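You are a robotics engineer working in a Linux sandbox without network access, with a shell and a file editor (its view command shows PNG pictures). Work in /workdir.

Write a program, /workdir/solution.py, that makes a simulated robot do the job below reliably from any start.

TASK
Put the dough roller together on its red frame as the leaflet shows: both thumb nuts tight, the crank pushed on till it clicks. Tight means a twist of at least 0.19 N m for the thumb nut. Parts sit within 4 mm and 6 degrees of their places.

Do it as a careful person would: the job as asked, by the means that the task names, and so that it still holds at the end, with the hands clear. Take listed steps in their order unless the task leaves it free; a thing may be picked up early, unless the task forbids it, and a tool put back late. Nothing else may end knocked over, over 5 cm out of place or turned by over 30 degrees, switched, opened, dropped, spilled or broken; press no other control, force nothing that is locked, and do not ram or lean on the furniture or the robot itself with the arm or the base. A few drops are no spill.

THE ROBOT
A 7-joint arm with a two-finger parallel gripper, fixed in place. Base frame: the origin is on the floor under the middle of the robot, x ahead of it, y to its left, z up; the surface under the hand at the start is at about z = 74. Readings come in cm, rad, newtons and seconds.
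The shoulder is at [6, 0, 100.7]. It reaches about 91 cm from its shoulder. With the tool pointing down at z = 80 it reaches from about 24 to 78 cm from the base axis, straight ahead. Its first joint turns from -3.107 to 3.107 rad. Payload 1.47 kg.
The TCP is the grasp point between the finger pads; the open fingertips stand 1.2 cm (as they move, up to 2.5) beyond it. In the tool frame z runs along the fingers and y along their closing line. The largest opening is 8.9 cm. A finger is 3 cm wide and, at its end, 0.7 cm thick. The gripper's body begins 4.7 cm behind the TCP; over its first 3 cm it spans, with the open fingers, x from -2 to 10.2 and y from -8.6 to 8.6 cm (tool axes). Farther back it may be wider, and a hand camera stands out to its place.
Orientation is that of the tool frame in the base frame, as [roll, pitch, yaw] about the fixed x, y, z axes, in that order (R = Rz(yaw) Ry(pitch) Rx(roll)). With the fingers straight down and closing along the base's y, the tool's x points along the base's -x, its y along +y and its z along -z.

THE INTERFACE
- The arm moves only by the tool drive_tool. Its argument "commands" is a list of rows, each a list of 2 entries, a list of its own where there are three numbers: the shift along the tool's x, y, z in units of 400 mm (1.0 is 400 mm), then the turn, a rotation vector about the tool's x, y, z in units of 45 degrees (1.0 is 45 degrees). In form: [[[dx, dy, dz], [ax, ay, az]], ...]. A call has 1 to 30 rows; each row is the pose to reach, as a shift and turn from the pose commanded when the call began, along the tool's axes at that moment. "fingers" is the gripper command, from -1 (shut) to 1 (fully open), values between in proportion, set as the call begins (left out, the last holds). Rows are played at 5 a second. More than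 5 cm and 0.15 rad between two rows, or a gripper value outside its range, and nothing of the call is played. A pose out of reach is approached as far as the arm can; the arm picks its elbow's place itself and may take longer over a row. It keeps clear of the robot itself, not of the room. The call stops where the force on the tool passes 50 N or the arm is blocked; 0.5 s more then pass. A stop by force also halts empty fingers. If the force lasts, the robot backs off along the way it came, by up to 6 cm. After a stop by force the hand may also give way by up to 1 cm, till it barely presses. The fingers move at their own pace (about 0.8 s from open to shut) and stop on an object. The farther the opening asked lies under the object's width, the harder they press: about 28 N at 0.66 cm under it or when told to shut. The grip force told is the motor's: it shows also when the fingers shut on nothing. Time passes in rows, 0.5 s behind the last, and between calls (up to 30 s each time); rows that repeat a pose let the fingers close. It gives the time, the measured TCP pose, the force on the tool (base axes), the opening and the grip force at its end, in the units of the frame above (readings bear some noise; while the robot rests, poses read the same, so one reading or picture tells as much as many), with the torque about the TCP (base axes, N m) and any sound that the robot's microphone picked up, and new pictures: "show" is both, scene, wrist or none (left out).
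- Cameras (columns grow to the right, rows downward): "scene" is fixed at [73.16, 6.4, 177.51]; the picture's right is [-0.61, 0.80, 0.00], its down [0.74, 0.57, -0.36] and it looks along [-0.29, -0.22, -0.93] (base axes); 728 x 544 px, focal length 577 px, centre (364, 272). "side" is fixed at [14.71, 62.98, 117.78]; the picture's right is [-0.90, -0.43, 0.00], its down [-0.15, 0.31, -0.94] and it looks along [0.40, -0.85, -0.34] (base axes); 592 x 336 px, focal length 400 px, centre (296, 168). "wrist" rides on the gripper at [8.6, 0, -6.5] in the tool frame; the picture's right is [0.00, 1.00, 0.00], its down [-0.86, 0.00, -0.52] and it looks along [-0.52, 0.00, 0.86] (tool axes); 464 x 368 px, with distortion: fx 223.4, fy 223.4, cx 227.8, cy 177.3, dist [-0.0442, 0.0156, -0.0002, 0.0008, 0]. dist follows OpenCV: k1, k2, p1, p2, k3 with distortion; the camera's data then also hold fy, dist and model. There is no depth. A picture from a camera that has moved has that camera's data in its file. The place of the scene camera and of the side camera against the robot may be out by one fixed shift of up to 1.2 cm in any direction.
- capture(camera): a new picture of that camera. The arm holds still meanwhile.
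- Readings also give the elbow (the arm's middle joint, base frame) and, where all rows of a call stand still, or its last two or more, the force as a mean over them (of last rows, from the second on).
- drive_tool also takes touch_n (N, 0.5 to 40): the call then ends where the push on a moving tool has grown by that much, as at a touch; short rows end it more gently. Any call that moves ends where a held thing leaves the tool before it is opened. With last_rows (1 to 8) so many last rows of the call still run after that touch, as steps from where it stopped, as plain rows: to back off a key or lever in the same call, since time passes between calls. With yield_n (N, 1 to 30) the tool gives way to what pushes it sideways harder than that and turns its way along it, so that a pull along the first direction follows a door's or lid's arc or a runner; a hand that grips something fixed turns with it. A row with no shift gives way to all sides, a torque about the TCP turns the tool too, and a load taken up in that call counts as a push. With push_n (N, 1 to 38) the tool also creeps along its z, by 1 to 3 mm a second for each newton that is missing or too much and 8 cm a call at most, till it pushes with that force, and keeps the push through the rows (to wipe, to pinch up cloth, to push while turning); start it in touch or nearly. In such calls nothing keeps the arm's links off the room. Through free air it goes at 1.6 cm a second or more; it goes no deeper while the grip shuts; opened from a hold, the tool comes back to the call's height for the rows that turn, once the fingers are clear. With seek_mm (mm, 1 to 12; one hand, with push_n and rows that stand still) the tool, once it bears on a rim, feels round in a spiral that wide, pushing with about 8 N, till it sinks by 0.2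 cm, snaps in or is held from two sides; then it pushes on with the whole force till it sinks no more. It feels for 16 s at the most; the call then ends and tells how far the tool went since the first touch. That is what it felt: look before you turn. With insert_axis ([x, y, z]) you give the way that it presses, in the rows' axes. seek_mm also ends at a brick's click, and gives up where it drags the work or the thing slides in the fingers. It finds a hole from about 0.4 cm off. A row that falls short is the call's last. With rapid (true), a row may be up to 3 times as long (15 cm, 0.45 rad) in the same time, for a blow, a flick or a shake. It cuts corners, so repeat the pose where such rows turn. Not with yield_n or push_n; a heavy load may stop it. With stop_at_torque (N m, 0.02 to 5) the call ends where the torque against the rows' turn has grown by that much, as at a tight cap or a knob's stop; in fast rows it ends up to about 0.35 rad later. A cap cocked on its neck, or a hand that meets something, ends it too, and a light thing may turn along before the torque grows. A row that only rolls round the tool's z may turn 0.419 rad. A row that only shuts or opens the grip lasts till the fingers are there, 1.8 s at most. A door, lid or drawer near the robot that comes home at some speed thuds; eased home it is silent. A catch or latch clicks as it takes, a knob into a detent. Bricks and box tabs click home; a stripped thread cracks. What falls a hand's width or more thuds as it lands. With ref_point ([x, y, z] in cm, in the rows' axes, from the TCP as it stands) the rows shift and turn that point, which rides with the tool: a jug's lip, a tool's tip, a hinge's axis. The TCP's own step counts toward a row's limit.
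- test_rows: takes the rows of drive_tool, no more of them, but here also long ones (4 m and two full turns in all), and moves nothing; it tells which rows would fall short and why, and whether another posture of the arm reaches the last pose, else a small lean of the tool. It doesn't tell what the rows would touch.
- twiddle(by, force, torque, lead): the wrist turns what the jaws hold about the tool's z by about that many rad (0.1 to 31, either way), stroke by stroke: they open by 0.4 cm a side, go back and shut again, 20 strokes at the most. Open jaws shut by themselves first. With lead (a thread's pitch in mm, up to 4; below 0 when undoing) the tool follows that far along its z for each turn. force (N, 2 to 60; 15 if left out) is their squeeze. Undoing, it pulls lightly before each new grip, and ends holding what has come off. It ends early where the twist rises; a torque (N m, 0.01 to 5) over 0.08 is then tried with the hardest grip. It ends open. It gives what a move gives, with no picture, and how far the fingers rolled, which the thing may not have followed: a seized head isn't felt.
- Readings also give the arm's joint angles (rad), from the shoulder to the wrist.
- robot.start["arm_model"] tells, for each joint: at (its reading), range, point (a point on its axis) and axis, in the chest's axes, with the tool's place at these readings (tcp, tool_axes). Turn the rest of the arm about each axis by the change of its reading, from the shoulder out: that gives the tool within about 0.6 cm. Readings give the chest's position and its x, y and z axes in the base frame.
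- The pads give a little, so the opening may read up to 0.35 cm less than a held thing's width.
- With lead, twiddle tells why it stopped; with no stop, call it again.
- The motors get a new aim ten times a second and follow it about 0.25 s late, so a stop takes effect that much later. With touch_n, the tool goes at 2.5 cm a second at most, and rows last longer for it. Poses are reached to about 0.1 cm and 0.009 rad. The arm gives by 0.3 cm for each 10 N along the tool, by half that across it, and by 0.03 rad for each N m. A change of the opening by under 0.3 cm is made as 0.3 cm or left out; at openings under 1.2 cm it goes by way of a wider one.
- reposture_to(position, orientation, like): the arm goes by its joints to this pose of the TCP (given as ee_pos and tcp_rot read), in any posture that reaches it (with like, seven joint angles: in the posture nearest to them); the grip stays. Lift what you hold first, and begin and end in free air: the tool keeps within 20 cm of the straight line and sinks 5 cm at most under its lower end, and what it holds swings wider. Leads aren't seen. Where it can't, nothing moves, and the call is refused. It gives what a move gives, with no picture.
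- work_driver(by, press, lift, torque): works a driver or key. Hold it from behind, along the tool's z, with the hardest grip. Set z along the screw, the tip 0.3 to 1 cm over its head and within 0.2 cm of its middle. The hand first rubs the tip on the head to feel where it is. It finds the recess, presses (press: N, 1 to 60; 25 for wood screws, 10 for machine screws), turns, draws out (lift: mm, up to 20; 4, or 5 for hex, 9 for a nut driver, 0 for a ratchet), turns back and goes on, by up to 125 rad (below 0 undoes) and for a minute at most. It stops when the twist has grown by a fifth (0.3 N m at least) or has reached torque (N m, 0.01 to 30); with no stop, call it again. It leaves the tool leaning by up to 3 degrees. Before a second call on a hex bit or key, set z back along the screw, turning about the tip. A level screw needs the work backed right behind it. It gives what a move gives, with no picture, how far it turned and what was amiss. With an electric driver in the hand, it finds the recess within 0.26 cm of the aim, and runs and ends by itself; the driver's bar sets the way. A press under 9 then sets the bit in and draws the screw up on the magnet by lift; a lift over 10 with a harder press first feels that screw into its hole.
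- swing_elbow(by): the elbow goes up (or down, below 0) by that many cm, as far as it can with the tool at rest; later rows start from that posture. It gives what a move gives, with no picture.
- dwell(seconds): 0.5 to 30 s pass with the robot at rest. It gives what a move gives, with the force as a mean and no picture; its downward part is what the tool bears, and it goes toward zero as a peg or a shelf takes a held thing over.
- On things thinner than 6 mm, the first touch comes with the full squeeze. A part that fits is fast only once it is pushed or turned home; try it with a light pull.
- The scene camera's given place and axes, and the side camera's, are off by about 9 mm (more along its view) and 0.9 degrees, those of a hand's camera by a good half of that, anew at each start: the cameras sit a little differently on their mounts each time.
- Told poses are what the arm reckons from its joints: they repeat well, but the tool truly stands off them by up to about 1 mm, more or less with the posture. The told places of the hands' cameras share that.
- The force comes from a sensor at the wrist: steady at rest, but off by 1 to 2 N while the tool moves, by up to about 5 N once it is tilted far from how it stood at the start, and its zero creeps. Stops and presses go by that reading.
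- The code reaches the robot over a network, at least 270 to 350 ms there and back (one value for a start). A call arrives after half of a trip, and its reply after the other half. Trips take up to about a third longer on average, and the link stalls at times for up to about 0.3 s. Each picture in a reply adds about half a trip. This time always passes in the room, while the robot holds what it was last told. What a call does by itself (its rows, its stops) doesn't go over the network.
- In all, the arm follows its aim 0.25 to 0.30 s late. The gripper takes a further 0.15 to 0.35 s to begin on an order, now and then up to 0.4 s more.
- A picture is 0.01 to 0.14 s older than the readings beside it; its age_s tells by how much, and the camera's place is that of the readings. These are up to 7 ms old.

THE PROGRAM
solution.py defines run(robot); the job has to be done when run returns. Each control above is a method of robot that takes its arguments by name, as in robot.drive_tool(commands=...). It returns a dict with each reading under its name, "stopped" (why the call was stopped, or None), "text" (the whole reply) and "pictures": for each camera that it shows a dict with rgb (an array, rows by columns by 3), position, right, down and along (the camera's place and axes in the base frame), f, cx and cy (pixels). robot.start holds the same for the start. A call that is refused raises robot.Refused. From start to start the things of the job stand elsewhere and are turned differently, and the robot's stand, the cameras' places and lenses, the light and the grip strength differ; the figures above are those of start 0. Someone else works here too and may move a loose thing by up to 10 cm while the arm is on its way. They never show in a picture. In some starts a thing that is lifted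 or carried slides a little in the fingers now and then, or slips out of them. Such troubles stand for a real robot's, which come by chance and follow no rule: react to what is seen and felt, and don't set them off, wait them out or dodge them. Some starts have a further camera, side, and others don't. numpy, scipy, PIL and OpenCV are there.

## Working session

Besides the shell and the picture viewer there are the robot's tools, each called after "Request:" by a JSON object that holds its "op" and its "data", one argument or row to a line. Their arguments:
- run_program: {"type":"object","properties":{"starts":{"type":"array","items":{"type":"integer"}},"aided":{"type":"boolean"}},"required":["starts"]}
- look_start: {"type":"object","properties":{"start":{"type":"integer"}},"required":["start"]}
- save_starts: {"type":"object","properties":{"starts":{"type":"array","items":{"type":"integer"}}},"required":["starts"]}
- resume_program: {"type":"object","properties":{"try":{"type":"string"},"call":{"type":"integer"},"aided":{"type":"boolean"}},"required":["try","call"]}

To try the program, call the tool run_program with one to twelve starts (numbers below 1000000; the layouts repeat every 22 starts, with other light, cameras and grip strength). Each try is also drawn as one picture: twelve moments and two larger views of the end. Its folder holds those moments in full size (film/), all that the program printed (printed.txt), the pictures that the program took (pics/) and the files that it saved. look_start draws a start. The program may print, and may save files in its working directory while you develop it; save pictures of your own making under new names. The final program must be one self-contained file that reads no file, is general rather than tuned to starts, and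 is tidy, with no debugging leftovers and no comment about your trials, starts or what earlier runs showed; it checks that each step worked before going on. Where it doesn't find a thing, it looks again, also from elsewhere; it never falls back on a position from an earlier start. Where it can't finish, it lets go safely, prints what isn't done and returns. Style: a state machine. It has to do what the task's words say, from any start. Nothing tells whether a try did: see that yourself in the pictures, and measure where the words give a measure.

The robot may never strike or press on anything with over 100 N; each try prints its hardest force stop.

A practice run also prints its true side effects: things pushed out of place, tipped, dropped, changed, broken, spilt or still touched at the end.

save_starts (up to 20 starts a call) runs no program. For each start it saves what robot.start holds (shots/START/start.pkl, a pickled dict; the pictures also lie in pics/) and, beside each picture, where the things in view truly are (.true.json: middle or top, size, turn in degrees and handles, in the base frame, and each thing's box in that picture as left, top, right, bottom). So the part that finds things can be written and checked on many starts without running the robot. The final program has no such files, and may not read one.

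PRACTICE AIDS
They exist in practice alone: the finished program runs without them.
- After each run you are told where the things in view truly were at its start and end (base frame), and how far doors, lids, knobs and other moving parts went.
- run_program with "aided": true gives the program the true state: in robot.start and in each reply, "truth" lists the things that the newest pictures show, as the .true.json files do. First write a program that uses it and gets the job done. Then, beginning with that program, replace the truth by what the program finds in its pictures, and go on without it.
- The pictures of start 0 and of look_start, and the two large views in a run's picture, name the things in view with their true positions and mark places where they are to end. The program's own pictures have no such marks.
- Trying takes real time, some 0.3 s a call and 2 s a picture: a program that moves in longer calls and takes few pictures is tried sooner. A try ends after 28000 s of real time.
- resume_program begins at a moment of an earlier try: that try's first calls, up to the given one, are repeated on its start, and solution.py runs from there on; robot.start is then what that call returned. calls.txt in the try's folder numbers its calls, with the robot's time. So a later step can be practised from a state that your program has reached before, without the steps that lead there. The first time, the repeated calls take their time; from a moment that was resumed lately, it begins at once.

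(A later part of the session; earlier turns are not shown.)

```bash
cd /workdir; for s in 54 55 56 57; do echo == $s; grep "^DROP\|^TRUTH\|^FAILED\|^STILL\|drag" runs/021_start$s/out.txt | cut -c1-260; grep "^setback" runs/021_start$s/out.txt | grep -v "left the" | sort | uniq -c; done
```

```text
== 54
DROP brass bearing block 10 18 [ 0.  -6.6 16.2]
TRUTH FAILED brass bearing block [([-2.2, -23.8, 0.9], -125.0, 0, [1.9, 3.2, 1.8]), ([12.4, -4.1, 0.9], 124.0, 0, [1.9, 3.2, 1.8])]
FAILED brass bearing block
DROP feed board 4 22 [10.7  5.7 10.7]
TRUTH take feed board [([14.6, 7.4, 2.5], -178.0, 90, [10.4, 5.0, 1.0]), ([-4.4, 0.2, 7.9], 90.0, 0, [10.4, 5.0, 1.0])]
DROP top plate 24 27 [ 0.   0.  15.5]
TRUTH take thumb nut [([7.8, -13.0, 0.7], -17.0, 0, [2.6, 2.5, 1.5]), ([11.6, -23.5, 0.7], -15.0, 0, [2.6, 2.5, 1.5])]
DROP thumb nut 8 10 [ 2.  -6.6 15.5]
TRUTH take thumb nut [([1.9, -6.6, 14.7], -40.0, 0, [2.6, 2.5, 1.5]), ([11.6, -23.5, 0.7], -15.0, 0, [2.6, 2.5, 1.5])]
DROP thumb nut 15 27 [-2.  17.9 11. ]
TRUTH take thumb nut [([1.9, -6.6, 14.7], -40.0, 0, [2.6, 2.5, 1.5]), ([-8.3, 11.7, 0.7], -122.0, 180, [2.6, 2.5, 1.5])]
      1 setback: the brass bearing block is not on its seat
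      2 setback: the brass bearing block is not to be seen
      1 setback: the feed board is not to be seen
      1 setback: the thumb nut does not sit right
== 55
DROP brass bearing block 3 17 [ -0.  -17.9   4.9]
TRUTH take brass bearing block [([18.0, -19.4, 0.9], -67.0, 0, [1.9, 3.2, 1.8]), ([0.9, -22.7, 0.9], -117.0, 0, [1.9, 3.2, 1.8])]
DROP brass bearing block 17 31 [ 0.1 18.1 10.8]
TRUTH take brass bearing block [([5.7, 11.4, 1.0], 39.0, 90, [1.9, 3.2, 1.8]), ([-0.2, -6.6, 6.1], -90.0, 0, [1.9, 3.2, 1.8])]
DROP long-axled roller 13 17 [-0.   0.  15.3]
TRUTH take spacer block [([-17.8, 5.2, 1.7], 141.0, 0, [1.9, 3.2, 3.5]), ([-19.8, -17.7, 1.7], 157.0, 0, [1.9, 3.2, 3.5])]
DROP spacer block 10 26 [ -3.4 -18.6   6.3]
TRUTH take spacer block [([-9.8, -19.0, 1.7], 87.0, 0, [1.9, 3.2, 3.5]), ([-19.8, -17.7, 1.7], 157.0, 0, [1.9, 3.2, 3.5])]
DROP spacer block 22 31 [ 0.2  9.5 16.1]
TRUTH take spacer block [([-0.2, -6.6, 8.7], 90.0, 0, [1.9, 3.2, 3.5]), ([-19.1, 17.6, 1.6], 57.0, 90, [1.9, 3.2, 3.5])]
FAILED spacer block
DROP feed board 23 33 [ 7.5 -0.1 14.9]
TRUTH take feed board [([-4.6, 0.1, 7.9], -90.0, 0, [10.4, 5.0, 1.0]), ([11.5, -7.2, 0.9], 125.0, 175, [10.4, 5.0, 1.0])]
DROP top plate 9 36 [ 7.9 21.5 11.6]
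TRUTH take top plate [([10.0, 22.7, 0.9], 180.0, 3, [15.6, 5.4, 1.0])]
DROP thumb nut 12 17 [ 2.  -6.6 16.3]
TRUTH take thumb nut [([10.2, 9.6, 1.2], 14.0, 90, [2.6, 2.5, 1.5]), ([10.4, -41.9, 0.7], -156.0, 0, [2.6, 2.5, 1.5])]
DROP thumb nut 25 28 [-2.   6.6 15.6]
TRUTH take crank [([7.5, -18.8, 0.9], -15.0, 90, [6.2, 1.8, 5.2])]
DROP crank 6 18 [ -0.  -13.6  12.3]
TRUTH FAILED crank [([22.3, -19.5, 2.4], -155.0, 84, [6.2, 1.8, 5.2])]
FAILED crank
      2 setback: the crank is not to be seen
      8 setback: the fingers did not get hold of the spacer block
      1 setback: the spacer block is not to be seen
      1 setback: the thumb nut is not on its seat
== 56
DROP brass bearing block 27 29 [ 0.  -6.6 13.6]
TRUTH take brass bearing block [([-0.2, -6.6, 6.1], -91.0, 0, [1.9, 3.2, 1.8]), ([-10.0, -9.9, 0.9], -31.0, 0, [1.9, 3.2, 1.8])]
DROP brass bearing block 30 32 [-0.   6.6 13.6]
STILL HELD 1.93
TRUTH take long-axled roller [([-15.4, 27.8, 2.4], -27.0, 90, [3.4, 3.4, 18.7])]
DROP long-axled roller 12 19 [ 0.1 -0.  17.8]
TRUTH take spacer block [([3.5, -13.0, 1.7], -105.0, 0, [1.9, 3.2, 3.5]), ([-2.5, -42.7, 1.7], -159.0, 0, [1.9, 3.2, 3.5])]
DROP spacer block 8 12 [ 0.1 -6.6 13.6]
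TRUTH take spacer block [([-0.2, -6.6, 8.7], -90.0, 0, [1.9, 3.2, 3.5]), ([-2.5, -42.7, 1.7], -159.0, 0, [1.9, 3.2, 3.5])]
DROP spacer block 7 35 [ 14.  -14.5   6.4]
TRUTH take spacer block [([-0.2, -6.6, 8.7], -90.0, 0, [1.9, 3.2, 3.5]), ([14.7, -12.4, 1.0], 12.0, 90, [1.9, 3.2, 3.5])]
DROP short-axled roller 15 17 [ 0.1  0.  15.4]
TRUTH take top block [([-13.8, -4.3, 1.2], 20.0, 0, [1.9, 3.2, 2.4]), ([15.7, -16.8, 1.2], -46.0, 0, [1.9, 3.2, 2.4])]
DROP top block 11 23 [ -0.  -17.8  13.2]
TRUTH take top block [([-14.0, -23.2, 1.0], 96.0, 90, [1.9, 3.2, 2.4]), ([15.7, -16.8, 1.2], -46.0, 0, [1.9, 3.2, 2.4])]
DROP top block 10 27 [ 6.7 18.   4.4]
TRUTH take top block [([-0.2, -6.6, 11.7], 90.0, 0, [1.9, 3.2, 2.4]), ([12.1, 18.3, 2.0], 154.0, 90, [1.9, 3.2, 2.4])]
DROP feed board 18 35 [-16.6  -3.   15.2]
TRUTH take feed board [([-23.8, -4.4, 0.5], -12.0, 180, [10.4, 5.0, 1.0]), ([13.5, -28.3, 0.5], 101.0, 0, [10.4, 5.0, 1.0])]
DROP feed board 8 22 [  6.  -28.1   7. ]
TRUTH take feed board [([-4.6, 0.1, 7.9], 90.0, 180, [10.4, 5.0, 1.0]), ([8.7, -24.9, 1.4], 101.0, 16, [10.4, 5.0, 1.0])]
DROP top plate 10 36 [ 5.2 19.8 14.6]
TRUTH take top plate [([5.3, 19.9, 0.5], -179.0, 0, [15.6, 5.4, 1.0])]
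DROP thumb nut 8 18 [  2.  -17.8  17. ]
TRUTH take thumb nut [([8.7, -11.8, 0.7], 177.0, 0, [2.6, 2.5, 1.5]), ([2.1, -17.9, 2.3], 145.0, 7, [2.6, 2.5, 1.5])]
DROP thumb nut 8 26 [-16.8  -3.6   8.1]
TRUTH take thumb nut [([1.8, -6.6, 14.7], -15.0, 0, [2.6, 2.5, 1.5]), ([-17.1, -10.1, 0.7], 138.0, 0, [2.6, 2.5, 1.5])]
== 57
DROP brass bearing block 3 17 [ -0.8 -15.6  14.6]
TRUTH take brass bearing block [([11.8, 2.9, 0.9], 163.0, 0, [1.9, 3.2, 1.8]), ([-1.1, -17.8, 0.9], 140.0, 0, [1.9, 3.2, 1.8])]
DROP brass bearing block 15 18 [ 0.1  6.6 13.6]
TRUTH take brass bearing block [([2.3, 17.2, 1.0], -157.0, 90, [1.9, 3.2, 1.8]), ([0.0, -6.8, 6.1], 90.0, 0, [1.9, 3.2, 1.8])]
DROP long-axled roller 10 20 [-7.5  0.2 17.8]
TRUTH FAILED long-axled roller [([-5.6, 7.1, 6.9], 18.0, 53, [3.4, 3.4, 18.7])]
FAILED long-axled roller
DROP feed board 24 33 [-7.3 -0.1 14.1]
TRUTH FAILED feed board [([-31.8, 7.5, 2.5], 152.0, 90, [10.4, 5.0, 1.0]), ([16.2, -32.6, 0.5], -130.0, 0, [10.4, 5.0, 1.0])]
FAILED feed board
DROP feed board 16 33 [12.7 -6.6 14.4]
TRUTH take feed board [([-31.8, 7.5, 2.5], 152.0, 90, [10.4, 5.0, 1.0]), ([15.4, 5.0, 0.5], -37.0, 0, [10.4, 5.0, 1.0])]
DROP top plate 21 22 [-0.   0.  15.3]
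TRUTH take thumb nut [([5.9, -27.3, 0.7], 122.0, 0, [2.6, 2.5, 1.5]), ([-18.8, -1.4, 0.7], 96.0, 0, [2.6, 2.5, 1.5])]
DROP thumb nut 16 23 [ 2.  -6.6 17. ]
  drag [ 11.3 -15.9   4.2] [ 18.2 -19.9   4.2] [-13.  63.  78. 283.   3. -12.] [0. 0. 1.] # 260
  dragged [-5.53  3.31 -0.1 ] [-0.1  0.   2.6] stopped in row 5: the force on the tool changed by as much as was asked; the commanded pose now lies on the row's line, as far along as the tool got
TRUTH take thumb nut [([5.9, -27.3, 0.7], 122.0, 0, [2.6, 2.5, 1.5]), ([11.8, -15.3, 0.7], 4.0, 180, [2.6, 2.5, 1.5]), ([12.9, -15.9, 0.7], 4.0, 180, [2.6, 2.5, 1.5])]
FAILED thumb nut
DROP thumb nut 26 31 [-2.1  6.6 16.3]
TRUTH take thumb nut [([13.0, 41.4, 1.2], 89.0, 90, [2.6, 2.5, 1.5]), ([-0.1, -21.8, 1.2], -19.0, 90, [2.6, 2.5, 1.5])]
      1 setback: the brass bearing block is not on its seat
      1 setback: the feed board does not go on its pin
      1 setback: the fingers did not get hold of the thumb nut
      2 setback: the long-axled roller is not to be seen
      2 setback: the thumb nut is not on its seat
      3 setback: the thumb nut is not to be seen
      2 setback: there is no way to take the feed board
```

```bash
cd /workdir; ls; ls src tmp; wc -l src/*; cat tmp/final.py; cat tmp/build.sh
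```

```text
pics
runs
shots
solution.py
src
start0
tmp
src:
a_geometry.py
b_models.py
c_vision.py
d_motion.py
e_world.py
f_survey.py
g_grasp.py
h_fitting.py
i_job.py

tmp:
a.png
b.png
ba.py
build.sh
c.png
c1.txt
c2.txt
cases_017_start28.pkl
cases_017_start29.pkl
cases_017_start38.pkl
cases_017_start41.pkl
clean_a.py
d1.py
d2.py
d3.py
d4.py
d5.py
d6.py
d7.py
d8.py
dm.py
e1.py
e10.py
e11.py
e12.py
e13.py
e14.py
e15.py
e16.py
e17.py
e2.py
e3.py
e4.py
e5.py
e6.py
e7.py
e8.py
e9.py
ed.py
final.py
fr.pkl
fr.py
fr2.pkl
fr2.py
kin.py
lay.py
lf.py
lg.py
lib0.py
m.jpg
mont.py
off.py
ov.py
pa.py
rec.py
replay.py
sc0.png
sc12.png
sc18.png
sc6.png
src_drop
st.py
t1.py
t10.py
t11.py
t12.py
t13.py
t14.py
t15.py
t16.py
t17.py
t18.py
t19.py
t2.py
t20.py
t21.py
t22.py
t23.py
t24.py
t25.py
t26.py
t27.py
t28.py
t29.py
t3.py
t30.py
t31.py
t32.py
t33.py
t34.py
t35.py
t36.py
t37.py
t38.py
t39.py
t4.py
t5.py
t6.py
t7.py
t8.py
t9.py
w0.png
w12.png
   195 src/a_geometry.py
   248 src/b_models.py
   281 src/c_vision.py
   187 src/d_motion.py
   147 src/e_world.py
   203 src/f_survey.py
   335 src/g_grasp.py
   265 src/h_fitting.py
   147 src/i_job.py
  2008 total
import glob,re
parts=[]
for f in sorted(glob.glob('/workdir/src/*.py')):
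    parts.append(''.join(l for l in open(f) if not l.rstrip().endswith('# DEV')).strip('\n'))
parts.append('def run(robot):\n    job = Job(robot)\n    job.run(job.survey)')
s='\n\n\n'.join(parts)+'\n'
assert 'DEBUG' not in s and 'DEV' not in s
compile(s,'solution.py','exec')
open('/workdir/solution.py','w').write(s)
print(len(s.splitlines()),'lines')
#!/bin/bash
# usage: build.sh devrun.py
cd /workdir
(for f in src/*.py; do cat $f; echo; echo; done; cat tmp/rec.py $1) > solution.py
python3 -c "import ast;ast.parse(open('solution.py').read())"
```

```bash
cd /workdir; cat src/a_*.py src/b_*.py
```

```text
"""Assembles the dough roller on its red frame. Lengths are in cm, angles in rad, forces in N."""
import copy
import itertools

import cv2
import numpy as np
from scipy import ndimage
from scipy.spatial.transform import Rotation

TABLE = 74.0
X, Y, Z = np.eye(3)
DEG = np.pi / 180


# ---------------------------------------------------------------- poses (4 x 4 matrices)

def pose(position=(0, 0, 0), turn=(0, 0, 0)):
    """The pose with this position and this rotation vector."""
    T = np.eye(4)
    T[:3, :3] = cv2.Rodrigues(np.array(turn, float))[0]
    T[:3, 3] = position
    return T


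def flat(x, y, yaw, z=TABLE):
    return pose((x, y, z), (0, 0, yaw))


def inverse(T):
    U = np.eye(4)
    U[:3, :3] = T[:3, :3].T
    U[:3, 3] = -U[:3, :3] @ T[:3, 3]
    return U


def apply(T, points):
    return np.asarray(points, float) @ T[:3, :3].T + T[:3, 3]


def shifted(T, by):
    return pose(by) @ T


def raised(T, height):
    return shifted(T, Z * height)


def at_height(T, z):
    return raised(T, z - T[2, 3])


def turn_of(T):
    return Rotation.from_matrix(T[:3, :3]).as_rotvec()


def yaw_of(T):
    return np.arctan2(T[1, 0], T[0, 0])


def wrap(angle, period=2 * np.pi):
    return (angle + period / 2) % period - period / 2


def norm(v):
    return np.linalg.norm(v, axis=-1)


def span(low, high, step):
    return np.arange(low, high + step / 2, step)


def apart(A, B):
    return norm(A[:3, 3] - B[:3, 3])


def between(A, B, share):
    D = inverse(A) @ B
    return A @ pose(D[:3, 3] * share, turn_of(D) * share)


# ---------------------------------------------------------------- shapes

class Shape:
    """A body of boxes and axis-parallel cylinders, with sample points on its sharp edges."""

    def __init__(self, step=0.25):
        self.step = step
        self.lo, self.hi, self.round = np.zeros((0, 3)), np.zeros((0, 3)), np.zeros(0, int)
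        self.points, self.tangents = np.zeros((0, 3)), np.zeros((0, 3))
        self.limbs = []

    def solid(self, x, y, z, round_about=-1):
        span = np.sort([x, y, z])
        self.lo, self.hi = np.vstack([self.lo, span[:, 0]]), np.vstack([self.hi, span[:, 1]])
        self.round = np.append(self.round, round_about)
        return span

    def samples(self, length):
        n = max(1, round(length / self.step))
        return (np.arange(n) + 0.5) / n

    def line(self, a, b):
        a, b = np.array(a, float), np.array(b, float)
        share = self.samples(norm(b - a))
        self.points = np.vstack([self.points, a + np.outer(share, b - a)])
        self.tangents = np.vstack([self.tangents, np.tile((b - a) / norm(b - a), (len(share), 1))])

    def arc(self, axis, centre, radius, start=0.0, end=2 * np.pi):
        u, v = np.eye(3)[(axis + 1) % 3], np.eye(3)[(axis + 2) % 3]
        angle = start + (end - start) * self.samples(max(radius, 1.5 * self.step) * (end - start))[:, None]
        self.points = np.vstack([self.points, centre + radius * (np.cos(angle) * u + np.sin(angle) * v)])
        self.tangents = np.vstack([self.tangents, np.cos(angle) * v - np.sin(angle) * u])

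    def box(self, x, y, z):
        span = self.solid(x, y, z)
        for axis in range(3):
            for i, j in itertools.product((0, 1), repeat=2):
                a = np.zeros(3)
                a[(axis + 1) % 3], a[(axis + 2) % 3] = span[(axis + 1) % 3, i], span[(axis + 2) % 3, j]
                self.line(a + np.eye(3)[axis] * span[axis, 0], a + np.eye(3)[axis] * span[axis, 1])

    def rod(self, axis, centre, radius, ends, rims=(True, True)):
        """A cylinder; `centre` holds its two other coordinates in x, y, z order."""
        span = [(c - radius, c + radius) for c in centre]
        span.insert(axis, ends)
        self.solid(*span, round_about=axis)
        a, b = (np.insert(np.array(centre, float), axis, end) for end in ends)
        for end, rim in zip((a, b), rims):
            if rim:
                self.arc(axis, end, radius)
        self.limbs.append((a + np.outer(self.samples(norm(b - a)), b - a), np.eye(3)[axis], radius))

    def finish(self):
        """Drops the edge samples that lie where two solids join smoothly."""
        u = np.cross(self.tangents, np.eye(3)[np.argmin(abs(self.tangents), axis=1)])
        v = np.cross(self.tangents, u)
        filled = sum((self.distance(self.points + 0.02 * (i * u + j * v)) < 0).astype(int)
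                     for i in (-1, 1) for j in (-1, 1))
        keep = (filled < 4) & ((filled != 2) | (abs(self.tangents).max(axis=1) < 1 - 1e-9))
        self.points, self.tangents = self.points[keep], self.tangents[keep]
        return self

    def distance(self, points):
        """Signed distance of points to the body."""
        half = (self.hi - self.lo) / 2
        d = points[:, None] - (self.hi + self.lo) / 2
        q = abs(d) - half
        for k in np.flatnonzero(self.round >= 0):
            i, j = (self.round[k] + 1) % 3, (self.round[k] + 2) % 3
            q[:, k, i], q[:, k, j] = np.hypot(d[:, k, i], d[:, k, j]) - half[k, i], -1e3
        return (norm(np.maximum(q, 0)) + np.minimum(q.max(axis=2), 0)).min(axis=1)

    def lowest(self, T):
        """The height of the body's lowest point at this pose."""
        reach = abs(T[2, :3]) * (self.hi - self.lo) / 2
        for k in np.flatnonzero(self.round >= 0):
            across = np.arange(3) != self.round[k]
            reach[k, across] = norm(reach[k, across]) / 2
        return (apply(T, (self.hi + self.lo) / 2)[:, 2] - reach.sum(axis=1)).min()

    def middle(self, T):
        return apply(T, (self.lo.min(axis=0) + self.hi.max(axis=0)) / 2)

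    def hides(self, points, eye, grow=-0.03):
        """Whether the body, grown by `grow`, stands between the eye and each point."""
        ray = eye - points
        ray = np.where(abs(ray) < 1e-9, 1e-9, ray)[:, None]
        a, b = (self.lo - grow - points[:, None]) / ray, (self.hi + grow - points[:, None]) / ray
        near, far = np.maximum(np.minimum(a, b).max(axis=2), 0), np.minimum(np.maximum(a, b).min(axis=2), 1)
        for k in np.flatnonzero((self.round >= 0) & (near < far).any(axis=0)):
            across = np.arange(3) != self.round[k]
            radius = (self.hi[k] - self.lo[k])[across][0] / 2 + grow
            o, r = (points - (self.hi[k] + self.lo[k]) / 2)[:, across], ray[:, 0, across]
            mid = -(o * r).sum(axis=1) / (r * r).sum(axis=1)
            half = np.sqrt(np.maximum(radius ** 2 - norm(o + mid[:, None] * r) ** 2, 0)) / norm(r)
            near[:, k], far[:, k] = np.maximum(near[:, k], mid - half), np.minimum(far[:, k], mid + half)
        return (near < far).any(axis=1)

    def outline(self, eye):
        """All edge samples for an eye at this place, the cylinders' limbs included."""
        points, tangents = [self.points], [self.tangents]
        for centres, axis, radius in self.limbs:
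            to_eye = eye - centres[0]
            to_eye -= axis * (to_eye @ axis)
            cos = min(radius / max(norm(to_eye), 1e-6), 1.0)
            u = to_eye / max(norm(to_eye), 1e-6)
            for side in (-1, 1):
                points.append(centres + radius * (cos * u + side * np.sqrt(1 - cos ** 2) * np.cross(axis, u)))
                tangents.append(np.tile(axis, (len(centres), 1)))
        return np.vstack(points), np.vstack(tangents)

    def seen_from(self, eye):
        points, tangents = self.outline(eye)
        keep = ~self.hides(points, eye)
        return points[keep], tangents[keep]
# ---------------------------------------------------------------- the things of the job
# The frame's x runs from its label to its back and its y along the rollers, toward the gears.

BASE_TOP, FORK_Y, FORK_FLOOR, POST_TOP, STUD_X, STUD_TOP = 0.65, 6.6, 5.2, 12.9, 1.98, 14.6
PEG_X, PEG_Y, PEG_FOOT, PEG_HEAD = 4.4, 3.5, 7.38, 8.1
LOWER_AXLE, UPPER_AXLE, AXLE_END, AXLE_SAG = 7.0, 10.5, 9.9, 0.07
HUB_LENGTH, CRANK_ARM = 1.85, 4.45
NUT_TORQUE, NUT_LEAD = 0.3, 1.25  # N m, mm
LEAFLET_WIDTH, LEAFLET_LENGTH, LEAFLET_SLOPE = 42.0, 30.0, 62 * DEG


def frame_shape():
    s = Shape(0.5)
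    s.box((-7.2, 7.2), (-8, 8), (0, BASE_TOP))
    for v in (-1, 1):
        y = (v * (FORK_Y - 0.58), v * (FORK_Y + 0.58))
        s.box((-1.2, 1.2), (v * 8, v * 10.2), (0, 0.22))
        s.box((-1.26, 1.26), y, (BASE_TOP, FORK_FLOOR))
        for u in (-1, 1):
            s.box((u * 1.26, u * 2.69), y, (BASE_TOP, POST_TOP))
            radius, top = (0.37, POST_TOP + 0.7) if u == v else (0.4, STUD_TOP - 0.1)
            s.rod(2, (u * STUD_X, v * FORK_Y), radius, (POST_TOP, top), (False, True))
            s.rod(2, (u * PEG_X, v * PEG_Y), 0.68, (BASE_TOP, PEG_FOOT))
            s.rod(2, (u * PEG_X, v * PEG_Y), 0.34, (PEG_HEAD - 0.1, PEG_HEAD + 0.1), (False, True))
    return s.finish()


def block_shape(height, saddle_below, saddle_above):
    """An H-shaped block whose grooves ride on a fork's posts, with half-round saddles for the axles."""
    s, r = Shape(0.15), 0.53
    s.solid((-r, r), (-0.95, 0.95), (r * saddle_below, height - r * saddle_above))
    for u in (-1, 1):
        s.solid((u * r, u * 1.2), (-0.95, 0.95), (0, height))
        for v in (-1, 1):
            s.solid((u * 1.1, u * 1.6), (v * 0.645, v * 0.95), (0, height))
            for x, y in ((1.2, 0.645), (1.6, 0.645), (1.6, 0.95)):
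                s.line((u * x, v * y, 0), (u * x, v * y, height))
        for z, saddle, start in ((0, saddle_below, -np.pi / 2), (height, saddle_above, np.pi / 2)):
            half = [(r * saddle, 0.95), (1.6, 0.95), (1.6, 0.645), (1.2, 0.645)]
            corners = [(u * x, y, z) for x, y in half] + [(u * x, -y, z) for x, y in half[::-1]]
            for a, b in zip(corners, corners[1:] + corners[:int(saddle)]):
                s.line(a, b)
            if saddle:
                s.arc(1, (0, u * 0.95, z), r, start, start + np.pi)
    return s


def slab_shape(width, length, holes, bore):
    s = Shape(0.3)
    s.solid((-width / 2, width / 2), (-length / 2, length / 2), (0, 1))
    corners = [(u * width / 2, v * length / 2, 1) for u, v in ((1, 1), (-1, 1), (-1, -1), (1, -1))]
    for a, b in zip(corners, corners[1:] + corners[:1]):
        s.line(a, b)
    s.step = 0.12
    for x, y in holes:
        s.arc(2, (x, y, 1), bore)
    return s


def board_shape():
    """A slab with the edges of its underside too, since it is also stood on its end."""
    s = slab_shape(5, 10.4, [(0, -PEG_Y), (0, PEG_Y)], 0.42)
    for u, v in itertools.product((-1, 1), repeat=2):
        s.step = 0.15
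        s.line((u * 2.5, v * 5.2, 0), (u * 2.5, v * 5.2, 1))
        s.step = 0.4
        s.line((u * 2.5, v * 5.2, 0), (-v * 2.5, u * 5.2, 0))
    for v in (-1, 1):
        s.arc(2, (0, v * PEG_Y, 0), 0.42)
    return s


def roller_shape(axle_end):
    s = Shape(0.3)
    s.rod(1, (0, 0), 1.6, (-5.4, 5.4))
    s.rod(1, (0, 0), 0.49, (-axle_end, -5.4), (True, False))
    s.rod(1, (0, 0), 0.49, (5.4, 7.9), (False, False))
    s.rod(1, (0, 0), 1.78, (7.9, 8.8))
    return s


def nut_shape():
    s = Shape(0.15)
    s.rod(2, (0, 0), 1.3, (0.42, 1.5))
    s.arc(2, (0, 0, 1.5), 0.42)
    s.arc(2, (0, 0, 0), 0.42)
    s.rod(2, (0, 0), 0.8, (0, 0.42), (True, False))
    return s


def crank_shape():
    """The hub's back is at the origin, its bore opens along y and the arm runs along x."""
    s = Shape(0.15)
    s.rod(1, (0, 0), 0.9, (0, HUB_LENGTH))
    s.arc(1, (0, HUB_LENGTH, 0), 0.5)
    s.solid((0, CRANK_ARM + 0.6), (0, 0.48), (-0.55, 0.55))
    for y, z in itertools.product((0, 0.48), (-0.55, 0.55)):
        s.line((0.8, y, z), (CRANK_ARM, y, z))
    s.rod(1, (CRANK_ARM, 0), 0.85, (-3.22, -0.15), (True, False))
    return s


def box_shape(x, y, z, step=1.0):
    s = Shape(step)
    s.box(x, y, z)
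    return s


def leaflet_shape():
    """The sheet alone; its x runs up the slope from the middle of its lower edge."""
    s, w = Shape(1.0), LEAFLET_WIDTH / 2
    s.solid((0, LEAFLET_LENGTH), (-w, w), (-0.4, 0))
    corners = [(0, -w, 0), (0, w, 0), (LEAFLET_LENGTH, w, 0), (LEAFLET_LENGTH, -w, 0)]
    for a, b in zip(corners, corners[1:] + corners[:1]):
        s.line(a, b)
    return s


def ramp(value, low, high):
    return np.clip((value - low) / (high - low), 0, 1)


def tint(name, rgb):
    """How well colours, given against the table's own grey, suit a tint: from 0 to 1."""
    r, g, b = rgb[..., 0], rgb[..., 1], rgb[..., 2]
    level = (r + g + b) / 3 + 0.03
    if name == "red":
        return ramp((r - np.maximum(g, b)) / level, 0.25, 0.6) * ramp((r - g) / (abs(r - b) + 0.01), 0.55, 0.8)
    if name == "yellow":
        return ramp((g - b) / level, 0.2, 0.5) * ramp((r - g) / level, -0.05, 0.05)
    if name == "blue":
        return ramp((b - r) / level, 0.2, 0.6)
    grey = ramp((rgb.max(axis=-1) - rgb.min(axis=-1)) / (level + 0.2), 0.3, 0.17)
    if name == "black":
        return grey * ramp(level, 0.85, 0.55)
    if name == "white":
        return grey * ramp(level, 0.6, 1.3)
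    if name == "steel":
        return grey * ramp(level, 0.5, 0.8)
    return grey * ramp(level, 0.25, 0.45)


class Kind:
    """A kind of part: its shape, the patch that shows its tint, and the ways in which it can lie.

    It looks the same when turned by `period` about its z, and a plain view of it rates about `clarity`.
    """

    def __init__(self, name, shape, tint_name, patch, period, clarity, lyings):
        self.name, self.shape, self.tint, self.period, self.clarity = name, shape, tint_name, period, clarity
        self.patch = np.array(list(itertools.product(*(np.linspace(a, b, n) for a, b, n in patch))))
        self.lyings = lyings

    def lying_of(self, T):
        """The way of lying that is nearest to a pose."""
        return min(self.lyings, key=lambda lying: norm(abs(lying.pose[2, :3]) - abs(T[2, :3]))
                   + abs(lying.pose[2, 2] - T[2, 2]) + 0.01 * abs(lying.pose[2, 1] - T[2, 1])
                   + 0.01 * abs(TABLE + lying.pose[2, 3] - T[2, 3]))

    def is_tilted(self, T):
        return norm(abs(self.lying_of(T).pose[2, :3]) - abs(T[2, :3])) > 0.04


class Lying:
    """A part's pose over a point of the table, the height of its plainest edges and the quarter turns to right it."""

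    def __init__(self, position, turn, level, flips=0, edgewise=False):
        self.pose, self.level = pose(position, np.multiply(turn, DEG)), level
        self.flips, self.edgewise = flips, edgewise


def block_kind(name, tint_name, height, below, above, clarity):
    patch = ((-0.9, 0.9, 5), (-0.6, 0.6, 3), (height - 0.6, height - 0.1, 2))
    lyings = [Lying((0, 0, 0), (0, 0, 0), height), Lying((0, height / 2, 0.95), (90, 0, 0), 1.9, 1),
              Lying((-height / 2, 0, 1.6), (0, 90, 0), 3.2, 1)]
    if below != above:
        lyings.append(Lying((0, 0, height), (180, 0, 0), height, 2))
    return Kind(name, block_shape(height, below, above), tint_name, patch, np.pi, clarity, lyings)


def roller_kind(name, tint_name, axle_end):
    patch = ((-1.2, 1.2, 7), (8.25, 8.45, 2), (0.3, 1.0, 2))
    lyings = [Lying((0, 0, z), (0, 0, 0), z) for z in (2.4, 1.65)]
    return Kind(name, roller_shape(axle_end), tint_name, patch, 2 * np.pi, 0.38, lyings)


FRAME = Kind("frame", frame_shape(), "red", ((-5, 6.5, 12), (-7.3, 7.3, 14), (0.65, 0.65, 1)), np.pi, 0.5,
             [Lying((0, 0, 0), (0, 0, 0), 0.65)])
BRASS = block_kind("brass bearing block", "yellow", 1.8, False, True, 0.32)
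SPACER = block_kind("spacer block", "white", 3.5, True, True, 0.28)
TOP_BLOCK = block_kind("top block", "black", 2.4, True, False, 0.38)
LONG_ROLLER = roller_kind("long-axled roller", "blue", AXLE_END)
SHORT_ROLLER = roller_kind("short-axled roller", "yellow", AXLE_END - 2)
BOARD = Kind("feed board", board_shape(), "white", ((-1.9, 1.9, 4), (-4.6, 4.6, 9), (0.7, 0.7, 1)), np.pi, 0.65,
             [Lying((0, 0, 0), (0, 0, 0), 1.0, 1), Lying((-0.5, 0, 2.5), (0, 90, 0), 5.0, 1, True),
              *(Lying((0, v / 2, 5.2), (v * 90, 0, 0), 10.4, 0, True) for v in (1, -1))])
PLATE = Kind("top plate", slab_shape(5.4, 15.6, itertools.product((-STUD_X, STUD_X), (-FORK_Y, FORK_Y)), 0.45),
             "steel", ((-2, 2, 4), (-5.5, 5.5, 9), (1, 1, 1)), np.pi, 0.65, [Lying((0, 0, 0), (0, 0, 0), 1.0)])
NUT = Kind("thumb nut", nut_shape(), "black", ((-0.7, 0.7, 4), (-0.7, 0.7, 4), (1.2, 1.2, 1)), 0.0, 0.62,
           [Lying((0, 0, 0), (0, 0, 0), 1.5), Lying((0, 0.96, 1.3), (90, 0, 0), 1.3, 1),
            Lying((0, 0, 1.5), (180, 0, 0), 1.08, 2)])
CRANK = Kind("crank", crank_shape(), "black", ((CRANK_ARM - 0.4, CRANK_ARM + 0.4, 3), (-2.8, -0.5, 7), (0, 0, 1)),
             2 * np.pi, 0.4, [Lying((0, 0, 0.9), (0, turn, 0), 0.9) for turn in (0, 180)])
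LEAFLET = leaflet_shape()
ROLLER_REST = box_shape((-6.3, 6.3), (-5, 5), (0, 1.0))
FENCES = [box_shape((-40, 60), (-70, -56.5), (0, 80), 1e3), box_shape((-20, 25), (41, 90), (0, 4), 1e3),
          box_shape((18, 60), (48, 90), (0, 30), 1e3)]
LABEL = np.array([(-6.0, y, 0.65) for y in np.linspace(-3.8, 3.8, 15)])


# ---------------------------------------------------------------- the hand and the arm

FULL_OPENING = 8.9
WRIST_BACK, WRIST_OFFSET, UPPER_ARM, FOREARM = 24.7, 7.6, 29.77, 35.12
POINTING_DOWN = pose(turn=(0, np.pi, 0))
HAND_SHAPES = {}


def tip_length(opening):
    """How far the fingertips stand beyond the TCP."""
    return np.sqrt(5.5 ** 2 - (opening / 2 - 0.9) ** 2) - 2.99


def hand_shape(opening):
    opening = round(float(opening), 1)
    if opening not in HAND_SHAPES:
        s, tip, pad = Shape(0.8), tip_length(opening), opening / 2
        widest = min(pad + 5.1, 7.05 + (pad - 2.2) * 0.72)
        for v in (-1, 1):
            s.box((-1.6, 1.6), (v * pad, v * (pad + 0.7)), (tip - 4, tip))
            s.box((-1.3, 1.3), (v * pad, v * (pad + 1.15)), (tip - 3.5, tip - 0.25))
            s.box((-1.2, 1.2), (v * pad, v * (pad + 1.5)), (tip - 3.5, tip - 0.65))
            s.box((-1.6, 1.6), (v * (pad + 0.2), v * (pad + 2.2)), (tip - 6.5, tip - 3.5))
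            s.box((-1.2, 1.2), (v * (pad + 2.2), v * (pad + 3.2)), (tip - 8, tip - 4.2))
            s.box((-0.9, 0.9), (v * (pad + 3.2), v * widest), (tip - 10, tip - 5.2))
        s.step = 1.2
        s.box((-2.3, 2.3), (-5.2, 5.2), (-7, -4.7))
        s.box((-3.0, 3.0), (-5.2, 5.2), (-11, -7))
        s.box((-3.9, 3.9), (-5.5, 5.5), (-20, -11))
        s.box((-5.7, -3), (-1.9, 1.9), (-12.6, -7.9))
        s.box((3, 7), (-0.6, 0.6), (-13, -7.4))
        s.fingers = copy.copy(s)
        s.box((7, 10.4), (-1.6, 1.6), (-9.2, -5))
        HAND_SHAPES[opening] = s
    return HAND_SHAPES[opening]


CAMERA_PLACE, CAMERA_LOOK = np.array([8.6, 0, -6.5]), np.array([-0.517, 0, 0.856])
```

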